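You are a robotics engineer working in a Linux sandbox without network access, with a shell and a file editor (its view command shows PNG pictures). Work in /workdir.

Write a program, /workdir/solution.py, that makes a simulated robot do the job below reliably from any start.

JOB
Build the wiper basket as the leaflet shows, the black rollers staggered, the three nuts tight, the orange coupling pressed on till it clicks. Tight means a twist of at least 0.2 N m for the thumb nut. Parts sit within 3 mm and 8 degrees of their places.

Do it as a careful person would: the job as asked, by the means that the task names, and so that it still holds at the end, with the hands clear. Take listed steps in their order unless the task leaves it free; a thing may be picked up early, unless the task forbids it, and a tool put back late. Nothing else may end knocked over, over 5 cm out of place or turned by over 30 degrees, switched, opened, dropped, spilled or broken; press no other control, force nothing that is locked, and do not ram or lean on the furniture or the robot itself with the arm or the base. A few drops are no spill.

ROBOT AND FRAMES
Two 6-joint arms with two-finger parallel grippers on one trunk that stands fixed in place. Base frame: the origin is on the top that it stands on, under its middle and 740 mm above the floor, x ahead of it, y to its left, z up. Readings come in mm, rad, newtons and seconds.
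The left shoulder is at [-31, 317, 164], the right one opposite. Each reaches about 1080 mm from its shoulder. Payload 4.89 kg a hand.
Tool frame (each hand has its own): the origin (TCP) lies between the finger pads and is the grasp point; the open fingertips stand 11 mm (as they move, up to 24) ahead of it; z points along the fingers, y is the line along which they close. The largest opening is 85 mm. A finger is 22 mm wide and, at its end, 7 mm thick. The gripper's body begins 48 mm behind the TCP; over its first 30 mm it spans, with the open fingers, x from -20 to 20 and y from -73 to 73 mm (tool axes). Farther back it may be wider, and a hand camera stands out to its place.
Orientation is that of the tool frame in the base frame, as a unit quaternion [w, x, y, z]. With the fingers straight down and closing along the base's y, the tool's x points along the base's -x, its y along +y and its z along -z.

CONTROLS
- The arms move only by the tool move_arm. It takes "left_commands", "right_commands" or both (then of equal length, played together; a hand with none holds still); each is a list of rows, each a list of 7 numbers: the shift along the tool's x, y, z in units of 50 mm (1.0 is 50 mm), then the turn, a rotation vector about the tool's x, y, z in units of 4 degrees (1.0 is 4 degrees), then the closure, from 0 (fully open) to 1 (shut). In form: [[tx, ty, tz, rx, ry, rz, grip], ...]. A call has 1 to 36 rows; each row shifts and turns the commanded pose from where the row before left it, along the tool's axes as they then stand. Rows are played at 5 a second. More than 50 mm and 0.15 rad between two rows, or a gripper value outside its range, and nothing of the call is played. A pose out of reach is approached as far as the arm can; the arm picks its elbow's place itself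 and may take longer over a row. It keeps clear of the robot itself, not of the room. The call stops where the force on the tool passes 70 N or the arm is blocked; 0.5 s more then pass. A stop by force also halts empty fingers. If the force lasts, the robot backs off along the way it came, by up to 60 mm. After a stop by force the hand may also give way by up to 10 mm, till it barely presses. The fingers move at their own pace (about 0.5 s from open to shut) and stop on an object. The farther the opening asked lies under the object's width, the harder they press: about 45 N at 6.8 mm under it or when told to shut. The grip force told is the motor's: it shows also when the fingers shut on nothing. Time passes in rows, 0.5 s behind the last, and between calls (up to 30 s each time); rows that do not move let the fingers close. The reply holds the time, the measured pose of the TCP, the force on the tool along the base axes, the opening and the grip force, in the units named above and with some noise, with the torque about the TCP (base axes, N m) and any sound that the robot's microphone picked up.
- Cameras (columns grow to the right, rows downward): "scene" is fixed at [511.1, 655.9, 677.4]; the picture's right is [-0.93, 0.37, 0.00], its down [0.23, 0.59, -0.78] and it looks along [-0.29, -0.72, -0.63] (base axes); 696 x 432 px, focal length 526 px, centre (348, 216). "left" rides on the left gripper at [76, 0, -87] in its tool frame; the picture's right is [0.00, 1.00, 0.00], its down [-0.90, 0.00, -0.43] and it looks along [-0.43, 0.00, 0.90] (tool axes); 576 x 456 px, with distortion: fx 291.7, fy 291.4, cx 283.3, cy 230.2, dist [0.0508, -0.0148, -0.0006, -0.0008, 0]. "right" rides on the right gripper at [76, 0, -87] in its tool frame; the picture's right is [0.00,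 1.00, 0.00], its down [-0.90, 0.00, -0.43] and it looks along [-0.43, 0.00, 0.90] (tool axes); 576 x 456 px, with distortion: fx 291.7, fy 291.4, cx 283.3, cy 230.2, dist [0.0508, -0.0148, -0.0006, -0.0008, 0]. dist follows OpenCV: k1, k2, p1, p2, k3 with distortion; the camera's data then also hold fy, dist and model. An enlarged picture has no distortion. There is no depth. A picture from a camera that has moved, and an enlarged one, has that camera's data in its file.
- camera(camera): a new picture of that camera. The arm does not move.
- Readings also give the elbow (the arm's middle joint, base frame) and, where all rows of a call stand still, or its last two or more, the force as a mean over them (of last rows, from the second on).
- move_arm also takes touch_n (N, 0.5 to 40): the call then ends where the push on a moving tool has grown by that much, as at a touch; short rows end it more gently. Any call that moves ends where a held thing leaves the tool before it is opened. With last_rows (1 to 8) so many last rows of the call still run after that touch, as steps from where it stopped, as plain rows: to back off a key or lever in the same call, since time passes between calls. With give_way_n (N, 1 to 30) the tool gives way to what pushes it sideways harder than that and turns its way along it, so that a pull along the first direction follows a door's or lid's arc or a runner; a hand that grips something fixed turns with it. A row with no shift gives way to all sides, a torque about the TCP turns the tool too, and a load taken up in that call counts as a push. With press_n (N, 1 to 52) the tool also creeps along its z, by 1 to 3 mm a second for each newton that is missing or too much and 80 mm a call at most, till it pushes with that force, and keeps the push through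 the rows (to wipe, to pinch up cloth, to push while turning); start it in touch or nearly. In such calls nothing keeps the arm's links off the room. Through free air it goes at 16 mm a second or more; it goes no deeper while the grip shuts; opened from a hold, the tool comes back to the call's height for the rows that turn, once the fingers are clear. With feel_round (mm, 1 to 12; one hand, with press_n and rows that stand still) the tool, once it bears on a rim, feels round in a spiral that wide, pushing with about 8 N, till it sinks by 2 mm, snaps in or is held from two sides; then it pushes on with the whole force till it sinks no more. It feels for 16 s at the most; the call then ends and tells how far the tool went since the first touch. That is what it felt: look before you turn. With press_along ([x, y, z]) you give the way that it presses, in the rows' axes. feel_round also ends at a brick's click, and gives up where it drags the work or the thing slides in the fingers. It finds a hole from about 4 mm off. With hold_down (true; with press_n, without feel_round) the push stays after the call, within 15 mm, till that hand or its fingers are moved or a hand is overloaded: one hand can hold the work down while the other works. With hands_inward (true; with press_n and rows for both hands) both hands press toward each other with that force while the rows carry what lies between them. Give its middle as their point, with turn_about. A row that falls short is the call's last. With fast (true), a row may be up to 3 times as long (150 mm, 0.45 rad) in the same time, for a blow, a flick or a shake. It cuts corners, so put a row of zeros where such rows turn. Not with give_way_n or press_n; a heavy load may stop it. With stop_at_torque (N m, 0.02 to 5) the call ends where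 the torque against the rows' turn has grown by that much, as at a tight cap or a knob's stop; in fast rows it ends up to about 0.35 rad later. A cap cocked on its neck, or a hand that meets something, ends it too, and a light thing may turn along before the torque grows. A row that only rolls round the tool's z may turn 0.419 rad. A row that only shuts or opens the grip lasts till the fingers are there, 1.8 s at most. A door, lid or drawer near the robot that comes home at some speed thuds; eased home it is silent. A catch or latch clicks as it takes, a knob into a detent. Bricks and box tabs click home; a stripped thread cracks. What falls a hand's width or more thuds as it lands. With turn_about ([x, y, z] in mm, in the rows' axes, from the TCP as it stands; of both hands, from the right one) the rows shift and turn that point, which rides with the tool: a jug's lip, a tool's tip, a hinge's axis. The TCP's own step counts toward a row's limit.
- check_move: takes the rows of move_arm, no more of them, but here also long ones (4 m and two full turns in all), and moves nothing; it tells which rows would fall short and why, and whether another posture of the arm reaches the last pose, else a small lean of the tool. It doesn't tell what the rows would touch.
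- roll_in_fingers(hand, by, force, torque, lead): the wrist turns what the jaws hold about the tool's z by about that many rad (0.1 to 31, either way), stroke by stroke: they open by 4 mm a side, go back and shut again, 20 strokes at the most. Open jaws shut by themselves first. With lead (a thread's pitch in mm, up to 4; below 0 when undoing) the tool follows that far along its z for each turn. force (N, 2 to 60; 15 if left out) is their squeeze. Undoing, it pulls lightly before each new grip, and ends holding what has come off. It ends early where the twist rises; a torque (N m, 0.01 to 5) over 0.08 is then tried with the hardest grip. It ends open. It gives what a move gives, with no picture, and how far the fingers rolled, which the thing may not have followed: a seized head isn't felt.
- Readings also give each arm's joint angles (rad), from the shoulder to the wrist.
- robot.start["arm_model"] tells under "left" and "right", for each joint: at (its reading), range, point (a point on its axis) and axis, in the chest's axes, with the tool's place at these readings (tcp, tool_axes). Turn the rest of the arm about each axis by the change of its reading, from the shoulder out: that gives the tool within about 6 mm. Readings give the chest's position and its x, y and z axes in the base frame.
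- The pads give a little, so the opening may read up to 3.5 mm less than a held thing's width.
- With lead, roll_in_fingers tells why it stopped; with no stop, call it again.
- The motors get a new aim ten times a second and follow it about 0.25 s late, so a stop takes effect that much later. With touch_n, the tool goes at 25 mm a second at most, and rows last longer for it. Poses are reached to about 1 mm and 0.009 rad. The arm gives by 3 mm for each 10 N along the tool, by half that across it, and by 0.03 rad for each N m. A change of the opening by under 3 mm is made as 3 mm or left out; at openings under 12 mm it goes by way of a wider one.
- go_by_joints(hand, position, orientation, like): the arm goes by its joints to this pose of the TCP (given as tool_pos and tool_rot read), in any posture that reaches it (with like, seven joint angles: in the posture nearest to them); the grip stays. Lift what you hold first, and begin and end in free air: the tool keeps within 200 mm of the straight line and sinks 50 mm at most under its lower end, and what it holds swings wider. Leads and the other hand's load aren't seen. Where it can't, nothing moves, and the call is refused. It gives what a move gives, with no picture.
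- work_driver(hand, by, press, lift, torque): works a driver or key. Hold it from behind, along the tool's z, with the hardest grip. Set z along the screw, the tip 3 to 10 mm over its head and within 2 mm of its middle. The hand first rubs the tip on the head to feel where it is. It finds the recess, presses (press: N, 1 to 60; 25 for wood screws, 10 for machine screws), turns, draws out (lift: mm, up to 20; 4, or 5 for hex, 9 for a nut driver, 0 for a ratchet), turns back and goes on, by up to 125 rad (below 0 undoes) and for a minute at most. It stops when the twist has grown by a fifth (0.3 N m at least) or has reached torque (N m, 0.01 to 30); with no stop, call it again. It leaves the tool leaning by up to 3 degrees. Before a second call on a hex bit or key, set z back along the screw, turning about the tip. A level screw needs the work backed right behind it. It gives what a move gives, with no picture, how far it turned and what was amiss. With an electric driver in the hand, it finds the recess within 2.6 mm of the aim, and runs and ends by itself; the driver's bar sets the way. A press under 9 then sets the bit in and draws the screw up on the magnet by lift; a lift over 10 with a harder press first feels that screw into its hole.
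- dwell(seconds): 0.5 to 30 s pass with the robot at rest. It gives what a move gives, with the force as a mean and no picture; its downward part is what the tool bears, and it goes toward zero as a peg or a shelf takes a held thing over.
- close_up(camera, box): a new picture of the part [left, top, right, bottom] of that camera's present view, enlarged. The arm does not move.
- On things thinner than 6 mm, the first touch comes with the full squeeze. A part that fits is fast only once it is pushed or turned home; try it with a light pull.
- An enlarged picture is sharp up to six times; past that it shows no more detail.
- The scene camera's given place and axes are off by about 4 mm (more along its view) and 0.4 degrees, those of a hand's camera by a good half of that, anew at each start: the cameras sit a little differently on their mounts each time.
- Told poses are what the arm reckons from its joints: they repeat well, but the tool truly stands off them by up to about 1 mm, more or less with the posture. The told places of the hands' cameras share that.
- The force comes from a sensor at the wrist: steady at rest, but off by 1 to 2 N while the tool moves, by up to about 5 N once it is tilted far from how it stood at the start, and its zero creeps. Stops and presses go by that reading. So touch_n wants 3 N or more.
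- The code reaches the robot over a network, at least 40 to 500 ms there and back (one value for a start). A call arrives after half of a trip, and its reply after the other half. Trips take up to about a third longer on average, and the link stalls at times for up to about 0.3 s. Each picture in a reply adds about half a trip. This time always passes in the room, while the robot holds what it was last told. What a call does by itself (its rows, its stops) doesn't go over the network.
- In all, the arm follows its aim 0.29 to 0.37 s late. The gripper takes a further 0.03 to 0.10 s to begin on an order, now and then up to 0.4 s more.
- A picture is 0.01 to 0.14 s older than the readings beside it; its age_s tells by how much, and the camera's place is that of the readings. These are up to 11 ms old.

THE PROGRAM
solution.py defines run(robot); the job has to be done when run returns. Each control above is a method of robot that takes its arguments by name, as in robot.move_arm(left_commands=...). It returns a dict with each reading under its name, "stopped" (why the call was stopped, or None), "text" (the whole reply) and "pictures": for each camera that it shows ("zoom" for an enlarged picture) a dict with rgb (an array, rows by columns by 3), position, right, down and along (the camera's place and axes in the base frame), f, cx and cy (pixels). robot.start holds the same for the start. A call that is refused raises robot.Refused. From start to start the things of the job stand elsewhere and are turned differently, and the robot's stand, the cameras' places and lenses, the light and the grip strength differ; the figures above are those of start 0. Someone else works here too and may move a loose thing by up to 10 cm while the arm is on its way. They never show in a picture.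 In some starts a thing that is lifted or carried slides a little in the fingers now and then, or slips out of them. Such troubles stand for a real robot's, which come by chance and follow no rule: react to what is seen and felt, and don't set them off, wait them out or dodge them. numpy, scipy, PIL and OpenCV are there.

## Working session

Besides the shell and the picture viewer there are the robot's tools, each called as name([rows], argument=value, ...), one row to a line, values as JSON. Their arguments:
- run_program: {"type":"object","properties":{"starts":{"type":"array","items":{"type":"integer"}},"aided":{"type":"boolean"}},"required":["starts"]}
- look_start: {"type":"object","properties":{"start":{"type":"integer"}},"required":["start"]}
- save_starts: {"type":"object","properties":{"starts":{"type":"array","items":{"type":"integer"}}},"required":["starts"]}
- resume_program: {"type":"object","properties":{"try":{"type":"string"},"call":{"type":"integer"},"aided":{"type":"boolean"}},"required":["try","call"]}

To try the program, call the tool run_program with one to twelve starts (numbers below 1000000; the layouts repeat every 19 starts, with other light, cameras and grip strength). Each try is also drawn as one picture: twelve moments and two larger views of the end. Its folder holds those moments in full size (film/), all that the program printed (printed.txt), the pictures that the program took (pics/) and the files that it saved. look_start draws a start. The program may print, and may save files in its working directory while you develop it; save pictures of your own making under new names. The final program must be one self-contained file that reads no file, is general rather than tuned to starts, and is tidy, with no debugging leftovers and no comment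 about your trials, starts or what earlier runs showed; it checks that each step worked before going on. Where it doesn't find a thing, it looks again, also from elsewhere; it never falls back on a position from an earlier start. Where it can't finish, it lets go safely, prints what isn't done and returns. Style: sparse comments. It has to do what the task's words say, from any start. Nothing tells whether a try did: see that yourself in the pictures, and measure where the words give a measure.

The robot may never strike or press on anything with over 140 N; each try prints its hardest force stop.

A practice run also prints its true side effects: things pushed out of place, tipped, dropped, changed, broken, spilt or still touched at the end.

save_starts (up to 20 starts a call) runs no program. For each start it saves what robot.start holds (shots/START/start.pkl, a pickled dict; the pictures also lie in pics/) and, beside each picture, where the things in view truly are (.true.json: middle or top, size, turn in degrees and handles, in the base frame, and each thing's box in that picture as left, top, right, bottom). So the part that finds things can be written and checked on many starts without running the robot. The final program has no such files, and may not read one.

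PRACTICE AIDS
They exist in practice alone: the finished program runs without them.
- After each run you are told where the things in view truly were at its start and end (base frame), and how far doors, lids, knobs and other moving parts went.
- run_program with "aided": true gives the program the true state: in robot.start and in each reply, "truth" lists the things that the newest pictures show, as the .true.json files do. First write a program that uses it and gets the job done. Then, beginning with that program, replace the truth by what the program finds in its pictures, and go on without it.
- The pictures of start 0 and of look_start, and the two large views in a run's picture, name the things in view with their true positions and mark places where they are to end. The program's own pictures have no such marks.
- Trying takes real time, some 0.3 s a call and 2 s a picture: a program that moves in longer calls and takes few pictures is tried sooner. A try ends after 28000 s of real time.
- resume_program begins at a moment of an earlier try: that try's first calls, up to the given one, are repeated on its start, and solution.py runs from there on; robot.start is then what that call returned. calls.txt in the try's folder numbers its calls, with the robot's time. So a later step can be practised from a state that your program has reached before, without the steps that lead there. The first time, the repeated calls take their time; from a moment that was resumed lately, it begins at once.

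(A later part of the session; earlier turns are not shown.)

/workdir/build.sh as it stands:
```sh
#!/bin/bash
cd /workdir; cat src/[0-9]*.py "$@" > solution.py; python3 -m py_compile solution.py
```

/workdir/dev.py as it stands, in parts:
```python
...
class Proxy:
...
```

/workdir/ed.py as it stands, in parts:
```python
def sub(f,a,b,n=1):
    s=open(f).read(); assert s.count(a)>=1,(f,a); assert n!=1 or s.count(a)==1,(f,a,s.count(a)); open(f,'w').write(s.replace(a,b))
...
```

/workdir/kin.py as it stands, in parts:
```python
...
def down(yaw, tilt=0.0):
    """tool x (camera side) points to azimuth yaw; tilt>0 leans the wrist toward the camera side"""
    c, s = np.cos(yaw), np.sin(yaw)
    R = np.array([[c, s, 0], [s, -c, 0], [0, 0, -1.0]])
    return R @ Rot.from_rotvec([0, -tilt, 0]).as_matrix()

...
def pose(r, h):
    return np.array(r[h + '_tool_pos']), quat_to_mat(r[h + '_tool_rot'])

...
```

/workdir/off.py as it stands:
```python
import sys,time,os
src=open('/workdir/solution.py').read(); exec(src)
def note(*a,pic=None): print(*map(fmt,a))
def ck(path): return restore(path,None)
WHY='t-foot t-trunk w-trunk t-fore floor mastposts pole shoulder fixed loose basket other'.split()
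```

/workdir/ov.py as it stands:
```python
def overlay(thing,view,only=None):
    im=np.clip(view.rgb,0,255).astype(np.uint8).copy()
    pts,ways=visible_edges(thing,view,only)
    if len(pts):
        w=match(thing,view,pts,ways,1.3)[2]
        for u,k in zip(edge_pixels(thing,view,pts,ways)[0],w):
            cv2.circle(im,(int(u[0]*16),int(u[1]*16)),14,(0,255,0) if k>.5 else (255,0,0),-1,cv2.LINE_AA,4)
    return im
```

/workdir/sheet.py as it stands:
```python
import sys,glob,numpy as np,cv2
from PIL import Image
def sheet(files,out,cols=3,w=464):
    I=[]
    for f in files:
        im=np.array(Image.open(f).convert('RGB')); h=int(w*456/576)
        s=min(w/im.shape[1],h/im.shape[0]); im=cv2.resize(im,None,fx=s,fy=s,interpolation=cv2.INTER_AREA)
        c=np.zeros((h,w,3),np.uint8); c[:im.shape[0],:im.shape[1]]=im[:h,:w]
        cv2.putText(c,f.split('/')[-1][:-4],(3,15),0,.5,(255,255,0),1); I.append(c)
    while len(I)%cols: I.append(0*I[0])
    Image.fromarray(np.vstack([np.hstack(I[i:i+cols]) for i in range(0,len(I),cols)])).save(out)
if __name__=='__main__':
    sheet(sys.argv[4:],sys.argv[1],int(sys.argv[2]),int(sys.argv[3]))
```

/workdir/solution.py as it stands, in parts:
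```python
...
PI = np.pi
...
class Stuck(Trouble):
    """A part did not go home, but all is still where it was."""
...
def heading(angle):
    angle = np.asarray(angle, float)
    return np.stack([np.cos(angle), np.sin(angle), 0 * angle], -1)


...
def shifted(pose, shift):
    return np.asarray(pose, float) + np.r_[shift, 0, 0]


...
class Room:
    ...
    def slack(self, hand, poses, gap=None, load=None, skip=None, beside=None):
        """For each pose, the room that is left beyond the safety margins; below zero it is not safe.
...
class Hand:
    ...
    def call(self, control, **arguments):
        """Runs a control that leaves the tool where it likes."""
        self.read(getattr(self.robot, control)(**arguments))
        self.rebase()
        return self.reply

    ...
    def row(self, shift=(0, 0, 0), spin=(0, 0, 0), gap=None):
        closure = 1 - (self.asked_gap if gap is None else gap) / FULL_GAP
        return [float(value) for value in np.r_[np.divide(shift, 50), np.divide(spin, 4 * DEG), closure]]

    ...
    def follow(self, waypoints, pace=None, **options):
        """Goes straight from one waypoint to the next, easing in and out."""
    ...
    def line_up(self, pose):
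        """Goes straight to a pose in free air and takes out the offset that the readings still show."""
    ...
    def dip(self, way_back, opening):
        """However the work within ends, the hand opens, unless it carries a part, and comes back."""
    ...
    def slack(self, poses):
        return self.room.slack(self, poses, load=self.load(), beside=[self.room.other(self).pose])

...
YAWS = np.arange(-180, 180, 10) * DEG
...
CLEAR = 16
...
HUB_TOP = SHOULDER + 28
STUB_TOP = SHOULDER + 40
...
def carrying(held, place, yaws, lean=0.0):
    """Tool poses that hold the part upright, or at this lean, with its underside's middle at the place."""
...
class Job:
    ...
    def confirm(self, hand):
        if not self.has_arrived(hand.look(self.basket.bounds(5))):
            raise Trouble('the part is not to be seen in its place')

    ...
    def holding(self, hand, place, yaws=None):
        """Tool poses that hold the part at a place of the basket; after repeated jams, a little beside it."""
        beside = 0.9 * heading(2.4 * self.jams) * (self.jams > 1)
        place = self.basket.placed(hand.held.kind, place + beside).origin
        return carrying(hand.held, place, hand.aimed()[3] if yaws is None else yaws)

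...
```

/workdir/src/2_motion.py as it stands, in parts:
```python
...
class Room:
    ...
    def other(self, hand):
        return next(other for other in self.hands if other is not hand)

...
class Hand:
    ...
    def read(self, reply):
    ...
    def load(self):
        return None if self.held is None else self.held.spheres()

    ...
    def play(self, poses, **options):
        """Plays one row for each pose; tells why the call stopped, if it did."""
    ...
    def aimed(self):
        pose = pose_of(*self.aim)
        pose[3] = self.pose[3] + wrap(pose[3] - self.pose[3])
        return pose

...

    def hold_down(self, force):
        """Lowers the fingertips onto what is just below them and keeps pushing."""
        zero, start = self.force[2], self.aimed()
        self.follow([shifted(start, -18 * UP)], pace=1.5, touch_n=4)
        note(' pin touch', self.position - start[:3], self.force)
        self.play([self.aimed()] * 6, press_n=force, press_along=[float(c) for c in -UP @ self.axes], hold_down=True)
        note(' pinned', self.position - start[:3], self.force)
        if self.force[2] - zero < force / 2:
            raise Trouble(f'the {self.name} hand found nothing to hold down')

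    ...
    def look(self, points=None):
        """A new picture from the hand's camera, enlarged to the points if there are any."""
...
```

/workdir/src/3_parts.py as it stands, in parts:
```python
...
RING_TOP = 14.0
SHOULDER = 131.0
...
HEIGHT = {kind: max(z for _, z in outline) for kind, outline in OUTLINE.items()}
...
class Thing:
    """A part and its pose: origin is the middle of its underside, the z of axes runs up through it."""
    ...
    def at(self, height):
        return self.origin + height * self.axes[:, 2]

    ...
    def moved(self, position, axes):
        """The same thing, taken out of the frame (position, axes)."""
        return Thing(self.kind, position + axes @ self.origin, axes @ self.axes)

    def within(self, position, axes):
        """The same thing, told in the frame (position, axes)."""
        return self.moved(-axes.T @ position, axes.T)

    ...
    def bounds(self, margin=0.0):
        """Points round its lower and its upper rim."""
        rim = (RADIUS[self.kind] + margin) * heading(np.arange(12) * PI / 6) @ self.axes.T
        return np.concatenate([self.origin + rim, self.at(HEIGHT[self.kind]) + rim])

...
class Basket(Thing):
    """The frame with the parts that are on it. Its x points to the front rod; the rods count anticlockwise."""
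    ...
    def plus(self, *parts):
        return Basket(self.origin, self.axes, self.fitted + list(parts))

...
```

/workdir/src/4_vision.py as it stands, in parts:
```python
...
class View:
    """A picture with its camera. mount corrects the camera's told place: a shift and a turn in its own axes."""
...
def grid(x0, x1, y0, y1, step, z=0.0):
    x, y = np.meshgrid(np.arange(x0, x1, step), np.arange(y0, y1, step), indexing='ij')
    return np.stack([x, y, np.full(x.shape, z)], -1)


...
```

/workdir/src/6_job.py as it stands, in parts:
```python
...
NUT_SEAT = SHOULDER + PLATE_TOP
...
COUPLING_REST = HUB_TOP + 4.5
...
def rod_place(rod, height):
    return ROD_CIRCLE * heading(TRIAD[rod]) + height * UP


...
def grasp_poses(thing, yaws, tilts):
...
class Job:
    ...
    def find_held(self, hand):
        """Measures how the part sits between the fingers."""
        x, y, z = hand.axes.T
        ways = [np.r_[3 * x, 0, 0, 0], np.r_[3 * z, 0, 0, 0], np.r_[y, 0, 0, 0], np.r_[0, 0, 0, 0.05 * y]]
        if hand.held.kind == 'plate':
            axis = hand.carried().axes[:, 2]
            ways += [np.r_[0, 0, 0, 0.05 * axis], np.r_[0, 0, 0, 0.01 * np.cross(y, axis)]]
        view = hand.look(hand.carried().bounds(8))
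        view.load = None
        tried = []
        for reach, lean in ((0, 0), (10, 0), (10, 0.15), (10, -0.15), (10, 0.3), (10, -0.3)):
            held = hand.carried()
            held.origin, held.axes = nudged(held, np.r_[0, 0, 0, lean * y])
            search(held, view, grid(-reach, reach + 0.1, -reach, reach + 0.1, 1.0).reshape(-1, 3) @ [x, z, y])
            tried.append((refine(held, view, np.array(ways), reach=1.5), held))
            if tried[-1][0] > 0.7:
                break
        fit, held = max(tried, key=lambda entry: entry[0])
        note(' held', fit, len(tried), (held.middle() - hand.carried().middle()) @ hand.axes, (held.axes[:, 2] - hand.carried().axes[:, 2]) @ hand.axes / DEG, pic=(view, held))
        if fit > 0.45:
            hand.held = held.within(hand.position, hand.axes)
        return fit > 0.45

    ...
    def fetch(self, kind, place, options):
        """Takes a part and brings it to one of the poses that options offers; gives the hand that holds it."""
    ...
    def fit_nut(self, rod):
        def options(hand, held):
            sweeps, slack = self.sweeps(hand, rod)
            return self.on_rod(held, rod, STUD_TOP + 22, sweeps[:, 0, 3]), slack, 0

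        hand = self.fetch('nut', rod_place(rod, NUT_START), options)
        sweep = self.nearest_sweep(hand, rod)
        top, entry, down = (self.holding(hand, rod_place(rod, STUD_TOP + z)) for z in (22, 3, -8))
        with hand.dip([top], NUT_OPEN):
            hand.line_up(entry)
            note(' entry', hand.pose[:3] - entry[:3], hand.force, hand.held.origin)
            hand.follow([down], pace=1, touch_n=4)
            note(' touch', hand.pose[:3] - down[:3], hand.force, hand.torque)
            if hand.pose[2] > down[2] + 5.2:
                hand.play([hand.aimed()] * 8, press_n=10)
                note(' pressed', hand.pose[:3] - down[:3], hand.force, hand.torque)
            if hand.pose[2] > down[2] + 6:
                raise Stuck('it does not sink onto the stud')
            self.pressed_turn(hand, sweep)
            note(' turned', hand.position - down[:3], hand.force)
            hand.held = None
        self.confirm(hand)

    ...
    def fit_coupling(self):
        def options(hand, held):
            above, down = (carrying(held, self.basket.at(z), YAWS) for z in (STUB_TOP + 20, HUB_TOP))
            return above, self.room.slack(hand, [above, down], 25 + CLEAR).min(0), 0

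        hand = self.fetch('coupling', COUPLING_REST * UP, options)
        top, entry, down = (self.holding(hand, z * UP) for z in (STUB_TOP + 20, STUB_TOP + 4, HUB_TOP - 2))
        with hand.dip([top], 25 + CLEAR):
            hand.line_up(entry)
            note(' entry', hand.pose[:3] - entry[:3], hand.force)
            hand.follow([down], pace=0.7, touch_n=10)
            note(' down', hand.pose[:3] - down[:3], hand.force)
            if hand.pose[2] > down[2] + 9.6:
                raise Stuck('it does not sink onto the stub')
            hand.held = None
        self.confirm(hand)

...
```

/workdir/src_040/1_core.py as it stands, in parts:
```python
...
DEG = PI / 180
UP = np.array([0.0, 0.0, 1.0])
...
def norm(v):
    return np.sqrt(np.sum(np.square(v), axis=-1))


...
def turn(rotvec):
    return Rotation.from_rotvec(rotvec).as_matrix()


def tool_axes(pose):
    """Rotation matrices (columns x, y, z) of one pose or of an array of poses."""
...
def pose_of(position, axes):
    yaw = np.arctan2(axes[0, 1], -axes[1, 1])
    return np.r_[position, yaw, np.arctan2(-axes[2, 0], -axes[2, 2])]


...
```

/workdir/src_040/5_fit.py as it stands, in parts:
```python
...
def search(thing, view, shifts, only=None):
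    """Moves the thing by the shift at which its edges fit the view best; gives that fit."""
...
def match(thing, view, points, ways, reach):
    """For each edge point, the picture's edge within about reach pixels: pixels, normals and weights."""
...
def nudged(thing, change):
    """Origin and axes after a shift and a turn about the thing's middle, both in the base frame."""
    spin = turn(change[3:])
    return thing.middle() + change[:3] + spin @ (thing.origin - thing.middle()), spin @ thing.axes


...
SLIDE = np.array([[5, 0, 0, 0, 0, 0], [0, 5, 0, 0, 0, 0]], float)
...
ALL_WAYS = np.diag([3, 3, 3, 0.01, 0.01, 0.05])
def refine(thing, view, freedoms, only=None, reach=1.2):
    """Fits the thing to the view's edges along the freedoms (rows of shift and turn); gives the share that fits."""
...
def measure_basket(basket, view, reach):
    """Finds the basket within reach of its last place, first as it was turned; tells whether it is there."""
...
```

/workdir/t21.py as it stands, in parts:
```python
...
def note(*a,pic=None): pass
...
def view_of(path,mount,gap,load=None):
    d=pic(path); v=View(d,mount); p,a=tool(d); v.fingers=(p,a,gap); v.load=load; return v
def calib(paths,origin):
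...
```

```bash
cd /workdir; cat > t22.py <<'E'
exec(open('t21.py').read().split("if __name__")[0])
def full(origin,axes):
    F=[]; h=[RING_TOP]*3
    for layer in range(3):
        for rod in range(3):
            k='short roller' if rod==layer else 'long roller'; F.append((k,rod_place(rod,h[rod]))); h[rod]+=HEIGHT[k]
    F.append(('plate',SHOULDER*UP)); F+=[('nut',rod_place(r,NUT_SEAT)) for r in range(3)]
    return Basket(origin,axes,F)
def held_all(view,held0):
    p,a,_=view.fingers; x,y,z=a.T
    ways=[np.r_[3*x,0,0,0],np.r_[3*z,0,0,0],np.r_[y,0,0,0],np.r_[0,0,0,.05*y]]; out=[]
    for reach,lean in ((0,0),(10,0),(10,.15),(10,-.15),(3,0),(3,0.07),(3,-.07)):
        h=held0.moved(p,a); h.origin,h.axes=nudged(h,np.r_[0,0,0,lean*y])
        search(h,view,grid(-reach,reach+.1,-reach,reach+.1,1.0).reshape(-1,3)@[x,z,y])
        out.append((refine(h,view,np.array(ways),reach=1.5),h))
    return out
for s,tries in ((215,[('right',509,516,517),('right',509,525,526),('right',509,533,534),('left',550,560,561),('left',550,568,569),('right',585,591,592)]),(219,[('left',515,522,523),('left',515,531,532),('left',515,542,543),('right',560,566,567)])):
    job=ck(sorted(glob.glob(f'runs/041_start{s}/ck_*.pkl'))[1]); M={h.name:h.mount for h in job.hands}
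    b=full(job.basket.origin,job.basket.axes); P=f'runs/040_start{s}/pics/%03d_zoom.png'; last=None; ims=[]
    print('start',s,b.origin)
    for name,n0,n1,n2 in tries:
        if n0!=last:
            v=view_of(P%n0,M[name],41); t=pose_of(*v.fingers[:2]); c=Thing('coupling',np.zeros(3)); g=grasp_poses(c,[t[3]],np.array([t[4]]))[0]
            held=c.within(g[:3],tool_axes(g)); last=n0
        v=view_of(P%n1,M[name],25); R=held_all(v,held); p,a,_=v.fingers
        fit,h=R[0] if R[0][0]>.7 else max(R,key=lambda e:e[0])
        d=h.within(p,a); print(name,n1,'held',[round(f,2) for f,_ in R],'moved(world)',h.origin-held.moved(p,a).origin,'lean',h.axes[:2,2]/DEG); held=d
        v2=view_of(P%n2,M[name],25,h); tb=b.plus(); ok=measure_basket(tb,v2,12); b=tb
        print('     basket',ok,round(refine(b.plus(),v2,ALL_WAYS),2),b.origin,b.axes[:2,2]/DEG,'stub',b.at(171),' coupling-stub',h.origin-b.at(171))
        Image.fromarray(overlay(h,v)).save(f'view/h{s}_{n1}.jpg'); Image.fromarray(overlay(b,v2)).save(f'view/h{s}_{n2}.jpg')
E
python3 t22.py; python3 sheet.py view/h215.png 4 400 view/h215_*.jpg
```

```text
Traceback (most recent call last):
  File "/workdir/t22.py", line 18, in <module>
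    job=ck(sorted(glob.glob(f'runs/041_start{s}/ck_*.pkl'))[1]); M={h.name:h.mount for h in job.hands}
           ~~~~~~~~~~~~~~~~~~~~~~~~~~~~~~~~~~~~~~~~~~~~~~~~^^^
IndexError: list index out of range
Traceback (most recent call last):
  File "/workdir/sheet.py", line 13, in <module>
    sheet(sys.argv[4:],sys.argv[1],int(sys.argv[2]),int(sys.argv[3]))
    ~~~~~^^^^^^^^^^^^^^^^^^^^^^^^^^^^^^^^^^^^^^^^^^^^^^^^^^^^^^^^^^^^
  File "/workdir/sheet.py", line 6, in sheet
    im=np.array(Image.open(f).convert('RGB')); h=int(w*456/576)
                ~~~~~~~~~~^^^
FileNotFoundError: [Errno 2] No such file or directory: 'view/h215_*.jpg'
```

```bash
cd /workdir; python3 - <<'E'
s=open('t22.py').read()
old=s[s.index("    job=ck("):s.index("; P=f'runs/040")]
new='''    Z=sorted(glob.glob(f'runs/040_start{s}/pics/*_zoom.png')); M={}
    for f in sorted(glob.glob(f'runs/041_start{s}/ov_*.pkl'))[8:14]:
        v,kind,o,a,fitted=pickle.load(open(f,'rb'))
        if kind=='frame': b=full(o,a); break
    for name,g in zip(('right','left') if s==215 else ('left','right'),(Z[:4],Z[4:8])):
        m,bb,sd=calib(g,b.origin*[1,1,0]); M[name]=m; print(name,m[:3],round(sd,2))
    pass'''
open('t22.py','w').write(s.replace(old,new))
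E
python3 t22.py; python3 sheet.py view/h215.png 4 400 view/h215_*.jpg
```

```text
right [-0.7  1.   1.6] 0.87
left [-0.1 -0.7 -3.3] 0.74
start 215 [217.1  -2.5   0. ]
right 516 held [0.75, 0.92, 0.6, 0.93, 0.92, 0.91, 0.92] moved(world) [0.1 0.  4.8] lean [-3.5 -0.7]
     basket True 0.65 [215.1  -9.3  -0.4] [0.5 4.6] stub [216.6   4.5 170. ]  coupling-stub [-2.8 -4.2 24.9]
right 525 held [0.75, 0.75, 0.9, 0.72, 0.75, 0.91, 0.56] moved(world) [-0.  -0.1  0.2] lean [-0.2  0.5]
     basket True 0.85 [214.7  -0.2   0.6] [ 0.5 -0.1] stub [216.1  -0.6 171.6]  coupling-stub [ 1.2 -0.9 20. ]
right 533 held [0.72, 0.72, 0.88, 0.87, 0.72, 0.88, 0.5] moved(world) [-0.  -0.  -0.1] lean [-0.1  0.5]
     basket True 0.86 [214.8   0.2   0.8] [ 0.4 -0.3] stub [216.1  -0.7 171.7]  coupling-stub [-0.  -0.9 19.6]
left 560 held [0.98, 0.98, 0.66, 0.98, 0.98, 0.98, 0.98] moved(world) [-1.3  0.   1.9] lean [-0.2  0.3]
     basket True 0.78 [215.6   0.1   0.5] [-0.1  0.3] stub [215.4   0.9 171.5]  coupling-stub [ 0.5 -0.2 20.5]
left 568 held [0.98, 0.98, 0.67, 0.98, 0.98, 0.98, 0.98] moved(world) [ 0.1 -0.   0. ] lean [-0.6  0.4]
     basket True 0.78 [215.7  -0.3   0.7] [-0.1  0.3] stub [215.4   0.6 171.7]  coupling-stub [-0.7 -1.3 19.5]
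right 591 held [0.88, 0.88, 0.89, 0.88, 0.88, 0.88, 0.88] moved(world) [-1.  0.  1.] lean [-0.8  0.6]
     basket True 0.82 [215.6  -1.    0.7] [0.  0.2] stub [215.6  -0.5 171.7]  coupling-stub [-1.1  1.  19.9]
left [0.7 0.6 2.9] 0.66
right [ 0.8  2.  -0.7] 0.51
start 219 [164.1  -6.5  -0.3]
left 522 held [0.96, 0.96, 0.61, 0.95, 0.96, 0.96, 0.7] moved(world) [-0.2  0.3  1.9] lean [-0.2  0.2]
     basket True 0.83 [164.7   0.    1.3] [ 0.2 -1.2] stub [165.4  -3.7 172.2]  coupling-stub [ 1.4  1.1 20.6]
left 531 held [0.91, 0.91, 0.81, 0.9, 0.91, 0.9, 0.71] moved(world) [-0.3  0.1 -0. ] lean [ 1.9 -0.8]
     basket True 0.82 [165.1   0.4   1.1] [ 0.1 -1.4] stub [165.4  -3.8 172. ]  coupling-stub [ 0.  -1.5 20.4]
left 542 held [0.91, 0.91, 0.56, 0.71, 0.91, 0.9, 0.91] moved(world) [ 0.1 -0.1  0.1] lean [-1.   0.3]
     basket True 0.85 [165.    0.5   1. ] [ 0.1 -1.5] stub [165.2  -3.9 171.9]  coupling-stub [-0.7 -1.3 20.3]
right 566 held [0.88, 0.88, 0.67, 0.57, 0.88, 0.88, 0.88] moved(world) [-0.   0.5  0.2] lean [0.3 0.1]
     basket True 0.81 [164.3  -5.    0.7] [0.1 0.2] stub [164.5  -4.5 171.7]  coupling-stub [ 1.3  0.3 21.4]
```

```bash
cd /workdir; python3 - <<'E'
import pickle,collections,re
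for s in (215,219,55):
    for t in pickle.load(open(f'runs/041_start{s}/out.pkl','rb')):
        print(s,round(t['d1'][2],1),round(t['d2'][2],1),t['d2'][:2].round(1),t['txt'][:170])
E
```

```text
215 7.1 6.6 [1.9 1.8] None
215 7.2 6.8 [0.2 1.4] None
215 7.2 6.9 [-1.   2.6] None
215 7.2 6.7 [1.7 0.5] None
215 6.9 6.9 [ 2.5 -0.1] None
215 7.2 6.7 [-2.6  0.7] None
215 7.1 6.7 [ 2.3 -0.1] None
215 7.7 7.3 [-0.2  1.7] None
215 7.0 6.5 [1.2 0.3] None
215 8.7 8.3 [ 1.7 -0.5] None
215 7.3 6.9 [-1.5  0.4] None
215 8.8 6.7 [0.2 0.6] None
219 7.2 6.3 [-1.2 -0.3] None
219 6.6 6.0 [ 0. -2.] None
219 7.3 6.5 [-1.8 -0.2] None
219 6.9 6.2 [ 0.1 -1.8] None
219 7.4 7.4 [ 2.1 -1.8] None
219 12.5 6.7 [-0.8  2. ] None
219 7.1 7.0 [-0.1 -2.4] None
219 6.9 5.9 [ 0.5 -1.5] None
219 8.9 6.2 [ 0.7 -1. ] None
219 6.7 6.2 [-0.6 -2.4] None
219 7.0 6.4 [-1.2 -0. ] None
219 6.9 6.6 [1.2 0.6] None
55 7.7 6.7 [-1.1 -0. ] None
55 7.2 6.4 [-1.4 -0.3] None
55 7.0 6.5 [-1.1  1.7] None
55 7.6 7.3 [-0.3  1. ] None
55 7.3 6.5 [1.3 0.8] None
55 7.7 7.3 [1.4 1.5] None
55 7.6 7.1 [-0.9 -1. ] None
55 8.9 6.9 [-0.7  0.3] None
55 7.8 7.2 [-0.8 -0.9] None
55 7.4 7.1 [ 0.1 -0.9] None
55 7.6 7.2 [0.5 2.5] None
55 7.6 7.2 [-1.1  0.6] None
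55 8.0 7.5 [-1.6  0.8] None
```

View /workdir/view/h215.png

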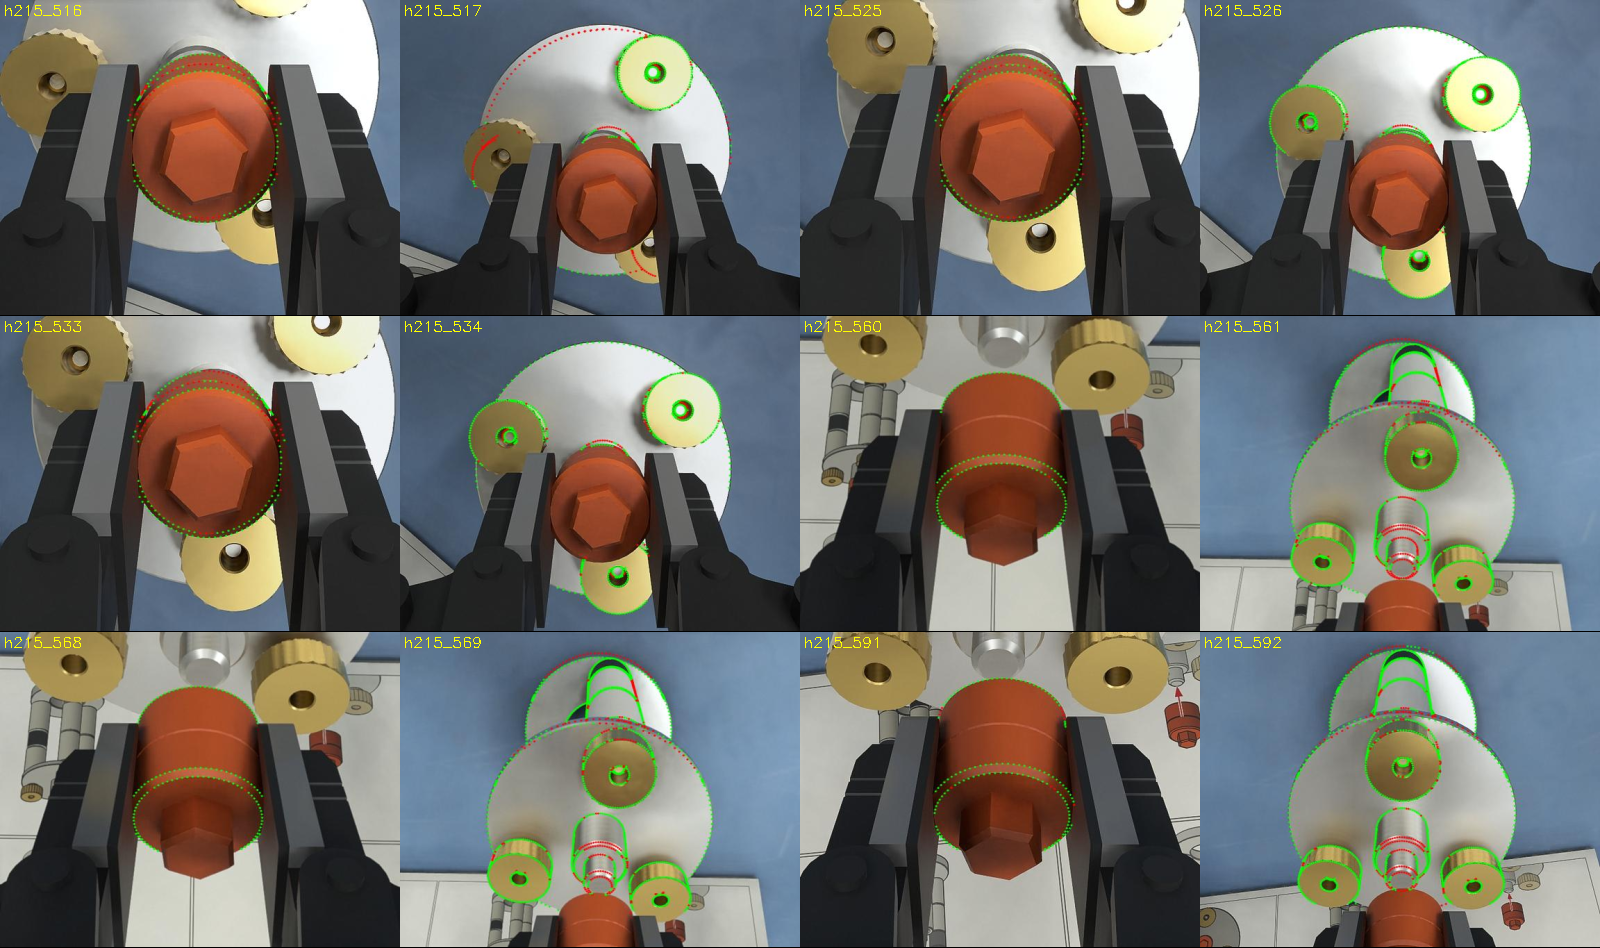

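```bash
cd /workdir; cat > t23.py <<'E'
exec(open('t22.py').read().split("for s,tries")[0])
for s,tries in ((215,[('right',509,525,526),('right',509,533,534),('left',550,560,561),('left',550,568,569),('right',585,591,592),('right',None,None,504)]),(219,[('left',515,522,523),('left',515,531,532),('left',515,542,543),('right',560,566,567),('right',None,None,512)])):
    Z=sorted(glob.glob(f'runs/040_start{s}/pics/*_zoom.png')); M={}
    for f in sorted(glob.glob(f'runs/041_start{s}/ov_*.pkl'))[8:14]:
        v,kind,o,a,fitted=pickle.load(open(f,'rb'))
        if kind=='frame': b=full(o,a); break
    for name,g in zip(('right','left') if s==215 else ('left','right'),(Z[:4],Z[4:8])):
        M[name]=calib(g,b.origin*[1,1,0])[0]
    P=f'runs/040_start{s}/pics/%03d_zoom.png'
    for name,n0,n1,n2 in tries:
        h=None
        if n0:
            v=view_of(P%n0,M[name],41); t=pose_of(*v.fingers[:2]); c=Thing('coupling',np.zeros(3)); g=grasp_poses(c,[t[3]],np.array([t[4]]))[0]
            held=c.within(g[:3],tool_axes(g)); v=view_of(P%n1,M[name],25); fit,h=max(held_all(v,held),key=lambda e:e[0])
        v2=view_of(P%n2,M[name],25 if n0 else 34,h); 
        best=None
        for sp in (-8,-4,0,4,8):
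            tb=b.plus(); tb.axes=turn(sp*DEG*UP)@tb.axes; measure_basket(tb,v2,12); f=refine(tb,v2,ALL_WAYS)
            if best is None or f>best[0]: best=f,tb
        f,b=best; p=b.plus(); f2=refine(p,v2,SLIDE,lambda k,pl:k=='plate'); q=b.plus(); f3=refine(q,v2,np.diag([3,3,3,0,0,0.])[:3],lambda k,pl:k=='plate')
        print(s,name,n2,round(f,2),b.at(171),'slide',round(f2,2),p.origin-b.origin,'xyz',round(f3,2),q.origin-b.origin, 'held z',None if h is None else (h.origin-held.moved(*v.fingers[:2]).origin))
E
python3 t23.py
```

```text
215 right 526 0.86 [216.   -0.6 171.6] slide 0.92 [-0.3  0.1  0. ] xyz 0.92 [-0.4  0.1 -0.3] held z [0.4 0.2 1.4]
215 right 534 0.86 [216.2  -0.7 171.7] slide 0.86 [-0.3  0.1  0. ] xyz 0.86 [-0.3  0.1 -0.3] held z [0.4 0.2 1.4]
215 left 561 0.78 [215.4   0.9 171.5] slide 0.84 [-0.8  0.1  0. ] xyz 0.84 [-0.8  0.1 -0.1] held z [-1.3  0.   1.9]
215 left 569 0.78 [215.4   0.6 171.7] slide 0.85 [-0.8  0.1  0. ] xyz 0.85 [-0.7  0.1 -0.1] held z [-1.2  0.   1.9]
215 right 592 0.82 [215.6  -0.5 171.7] slide 0.85 [-0.8  0.2  0. ] xyz 0.85 [-0.6  0.1 -0.4] held z [-1.  0.  1.]
215 right 504 0.82 [215.5  -3.  168.6] slide 0.89 [-0.2  0.4  0. ] xyz 0.89 [-0.2  0.5  0. ] held z None
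219 left 523 0.83 [165.4  -3.7 172.2] slide 0.82 [-0.   0.5  0. ] xyz 0.83 [-0.   0.6 -1. ] held z [-0.2  0.3  1.9]
219 left 532 0.82 [165.4  -3.8 172. ] slide 0.79 [-0.1  0.5  0. ] xyz 0.81 [-0.1  0.6 -0.9] held z [-0.5  0.4  1.9]
219 left 543 0.85 [165.2  -3.9 171.9] slide 0.78 [-0.1  0.5  0. ] xyz 0.81 [-0.1  0.5 -1. ] held z [-0.4  0.3  2. ]
219 right 567 0.81 [164.5  -4.5 171.7] slide 0.76 [-0.1  0.3  0. ] xyz 0.78 [-0.1  0.6 -0.7] held z [0.  0.5 0.2]
219 right 512 0.85 [164.6  -4.  175.5] slide 0.83 [-0.3  0.4  0. ] xyz 0.82 [-0.2  0.5 -0.3] held z None
```

```bash
cd /workdir; cat > t24.py <<'E'
exec(open('t21.py').read().split("if __name__")[0])
import re,collections
from multiprocessing import Pool
J=[];F=collections.defaultdict(list)
for log in sorted(glob.glob('runs/03[4-9]_*/log.txt')+glob.glob('runs/041_*/log.txt')):
    for l in open(log):
        m=re.match(r'\d+  held ([\d.]+) (\d) (\[.*?\]) (\[.*?\]) #(\d+)',l)
        if m: J.append((log[:-7]+'ov_%03d.pkl'%int(m[5]),float(m[1]),int(m[2]),m[3]))
def job(j):
    v,kind,o,a,_=pickle.load(open(j[0],'rb'))
    if j[1]>=.86: return kind,j,None
    view=View.__new__(View); view.__dict__.update(v); view.rgb=np.float32(v['rgb']); view.load=None
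    x,y,z=view.fingers[1].T
    ways=[np.r_[3*x,0,0,0],np.r_[3*z,0,0,0],np.r_[y,0,0,0],np.r_[0,0,0,.05*y]]
    if kind=='plate': ways+=[np.r_[0,0,0,.05*a[:,2]],np.r_[0,0,0,.01*np.cross(y,a[:,2])]]
    out=[]; h0=Thing(kind,o,a)
    for reach,lean in ((0,0),(10,0),(10,.15),(10,-.15),(10,.3),(10,-.3)):
        h=Thing(kind,o,a); h.origin,h.axes=nudged(h,np.r_[0,0,0,lean*y])
        search(h,view,grid(-reach,reach+.1,-reach,reach+.1,1.0).reshape(-1,3)@[x,z,y])
        f=refine(h,view,np.array(ways),reach=1.5); out.append((f,(h.origin-h0.origin)@view.fingers[1],(h.axes[:,2]-a[:,2])@view.fingers[1]/DEG))
    return kind,j,out
with Pool(8) as p: R=p.map(job,J)
for k,j,o in R: F[k].append(j[1])
for k in F: print(k,len(F[k]),np.quantile(F[k],[0,.05,.25,.5,.9]).round(2).tolist())
for k,j,o in R:
    if o:
        b=max(o,key=lambda e:e[0])
        if norm(b[1])>.7: print(k,j[0][5:],j[1],j[3],'->',round(o[0][0],2),round(b[0],2),b[1],b[2])
E
nproc; time python3 t24.py
```

```text
2
short roller 36 [0.66, 0.72, 0.8, 0.84, 0.92]
long roller 72 [0.72, 0.75, 0.81, 0.84, 0.9]
plate 24 [0.77, 0.8, 0.86, 0.88, 0.92]
nut 66 [0.67, 0.72, 0.77, 0.8, 0.85]
coupling 183 [0.71, 0.75, 0.81, 0.85, 0.93]
nut 035_start50/ov_057.pkl 0.81 [-0.9 -0.6 0.5] -> 0.8 0.86 [-1.9  0.   0.5] [ 4.4 -0.   2. ]
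nut 039_start57/ov_010.pkl 0.67 [-1.3 0.5 7.0] -> 0.69 0.71 [-5.9 -0.   0.8] [14.5 -0.   7.8]
coupling 041_start212/ov_032.pkl 0.71 [-0.4 0.0 -0.2] -> 0.74 0.8 [1.4 0.  0.5] [-3.4  0.  -1.5]
coupling 041_start212/ov_036.pkl 0.77 [-0.3 -0.3 0.2] -> 0.95 0.95 [-1.1  0.  -0.1] [2.2 0.  1.3]
coupling 041_start215/ov_032.pkl 0.72 [0.7 0.4 -1.5] -> 0.73 0.76 [-0.5  0.1  1. ] [-0.2 -0.  -0. ]
coupling 041_start6/ov_030.pkl 0.71 [2.8 -0.2 -3.2] -> 0.73 0.88 [-1.9 -0.1  3.6] [-2.9  0.  -1.5]
coupling 041_start6/ov_032.pkl 0.78 [0.4 -0.0 -1.3] -> 0.67 0.97 [-2.3 -0.   4.1] [-3.  -0.  -1.6]
real	0m34.863s
user	1m5.504s
sys	0m1.977s
```

```bash
cd /workdir; cat ed.py; cat > e1.py <<'E'
exec(open('ed.py').read())
sub(M,'''    def hold_down(self, force):
''','''    def press_down(self, force, **options):
        self.play([self.aimed()] * 8, press_n=force, press_along=[float(c) for c in -UP @ self.axes], **options)

    def hold_down(self, force):
''')
sub(M,'''        self.play([self.aimed()] * 6, press_n=force, press_along=[float(c) for c in -UP @ self.axes], hold_down=True)
''','''        self.press_down(force, hold_down=True)
''')
sub(J,'''                hand.play([hand.aimed()] * 8, press_n=10)
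''','''                hand.press_down(10)
''')
sub(J,'''            if tried[-1][0] > 0.7:
                break
        fit, held''','''            # The coupling's two close rims can be mistaken for each other.
            if tried[-1][0] > (0.9 if held.kind == 'coupling' else 0.7):
                break
        fit, held''')
sub(J,'''        hand = self.fetch('coupling', COUPLING_REST * UP, options)
''','''        hand = self.fetch('coupling', COUPLING_REST * UP, options)
        # The plate has play on the studs, so the stub's place is taken from the plate's own edges.
        refine(self.basket, hand.look(self.basket.bounds(5)), SLIDE, lambda kind, place: kind == 'plate')
''')
sub(J,'''            if hand.pose[2] > down[2] + 9.6:
''','''            if hand.pose[2] > down[2] + 8.3:
                hand.press_down(13, feel_round=3)
                note(' felt', hand.pose[:3] - down[:3], hand.force)
            if hand.pose[2] > down[2] + 9.6:
''')
E
python3 e1.py; diff -r src src_040
grep -n "press_n=5" -B4 -A2 src/6_job.py
```

```text
def sub(f,a,b,n=1):
    s=open(f).read(); assert s.count(a)>=1,(f,a); assert n!=1 or s.count(a)==1,(f,a,s.count(a)); open(f,'w').write(s.replace(a,b))
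def between(f,a,b,new):
    s=open(f).read(); i=s.index(a); j=s.index(b,i); open(f,'w').write(s[:i]+new+s[j:])
C,M,P,V,F,J=[f'/workdir/src/{n}.py' for n in '1_core 2_motion 3_parts 4_vision 5_fit 6_job'.split()]
diff -r src/2_motion.py src_040/2_motion.py
205,207d204
<     def press_down(self, force, **options):
<         self.play([self.aimed()] * 8, press_n=force, press_along=[float(c) for c in -UP @ self.axes], **options)
< 
213c210
<         self.press_down(force, hold_down=True)
---
>         self.play([self.aimed()] * 6, press_n=force, press_along=[float(c) for c in -UP @ self.axes], hold_down=True)
diff -r src/6_job.py src_040/6_job.py
303,304c303
<             # The coupling's two close rims can be mistaken for each other.
<             if tried[-1][0] > (0.9 if held.kind == 'coupling' else 0.7):
---
>             if tried[-1][0] > 0.7:
555c554
<                 hand.press_down(10)
---
>                 hand.play([hand.aimed()] * 8, press_n=10)
670,671d668
<         # The plate has play on the studs, so the stub's place is taken from the plate's own edges.
<         refine(self.basket, hand.look(self.basket.bounds(5)), SLIDE, lambda kind, place: kind == 'plate')
678,680d674
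<             if hand.pose[2] > down[2] + 8.3:
<                 hand.press_down(13, feel_round=3)
<                 note(' felt', hand.pose[:3] - down[:3], hand.force)
535-
536-    def pressed_turn(self, hand, sweep):
537-        """Turns the nut under a light push, so that it takes the thread."""
538-        start, end = sweep[[0, -1], 3]
539:        hand.twist([(start, 1, 0)] * 3 + [(end, 7 * DEG, 0)] + [(end, 1, 0)] * 2, press_n=5)
540-
541-    def fit_nut(self, rod):
```

```bash
cd /workdir; cat > e2.py <<'E'
exec(open('ed.py').read())
sub(M,'''        self.play([self.aimed()] * 8, press_n=force, press_along=[float(c) for c in -UP @ self.axes], **options)
''','''        self.call('move_arm', **{self.name + '_commands': [self.row()] * 8}, press_n=force,
                  press_along=[float(c) for c in -UP @ self.axes], **options)
''')
E
python3 e2.py
cat > exp.py <<'E'

START=int(os.getcwd().split('start')[-1]) if 'start' in os.getcwd() else 0
RNG=np.random.default_rng(START); LAST=[[]]; N=[0]; OUT=[]
_ga=Proxy.__getattr__
def ga(s,n):
    f=_ga(s,n)
    def g(**k):
        x=f(**k)
        if x.get('truth'): LAST[0]=x['truth']
        if 'heard' in x: note('   heard',x['heard'])
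        if 'feel_round' in k: note('   feel',x['text'][-400:].replace('\n',' | '),[q for q in x if q not in s.start])
        return x
    return g
Proxy.__getattr__=ga
def tr():
    T={t['name']:t for t in LAST[0]}
    return [(T[k]['centre'],T[k].get('tilt')) if k in T else None for k in ('drive coupling','top plate')]
def fit_coupling(self):
    def options(hand, held):
        above, down = (carrying(held, self.basket.at(z), YAWS) for z in (STUB_TOP + 20, HUB_TOP))
        return above, self.room.slack(hand, [above, down], 25 + CLEAR).min(0), 0
    while True:
        hand = self.fetch('coupling', COUPLING_REST * UP, options)
        b=self.basket.origin.copy()
        refine(self.basket, hand.look(self.basket.bounds(5)), SLIDE, lambda kind, place: kind == 'plate'); b=self.basket.origin-b
        r=[0,1.0,1.5,2.0,0,1.5,2.5,1.0,2.0,0][N[0]%10]; o=r*heading(RNG.uniform(0,2*PI)); N[0]+=1
        top, entry, down = (shifted(self.holding(hand, z * UP),o) for z in (STUB_TOP + 20, STUB_TOP + 4, HUB_TOP - 2))
        with hand.dip([top], 25 + CLEAR):
            hand.line_up(entry); f0=hand.force; e=hand.pose[:3]-entry[:3]
            hand.follow([down], pace=0.7, touch_n=10)
            d1=hand.pose[:3]-down[:3]; f1=hand.force-f0; t1=tr()
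            if hand.pose[2] > down[2] + 8.3:
                hand.press_down(13, feel_round=3)
            d2=hand.pose[:3]-down[:3]; f2=hand.force-f0; t2=tr()
            OUT.append(dict(o=o,e=e,b=b,d1=d1,f1=f1,t1=t1,d2=d2,f2=f2,t2=t2,pose=hand.pose,name=hand.name)); pickle.dump(OUT,open('out.pkl','wb'))
            note('TRIAL',r,d1,d2,f2)
            if d2[2]<4.7 or N[0]>=10 and d2[2]<=9.6: hand.held=None
        if hand.held is None: break
        if N[0]>14: raise Stuck('exp')
    self.confirm(hand)
fit_coupling.__qualname__='Job.fit_coupling'; Job.fit_coupling=fit_coupling
E
./build.sh dev.py exp.py; python3 -c "
import ast;ast.parse(open('solution.py').read())"
```

```text
(no output)
```

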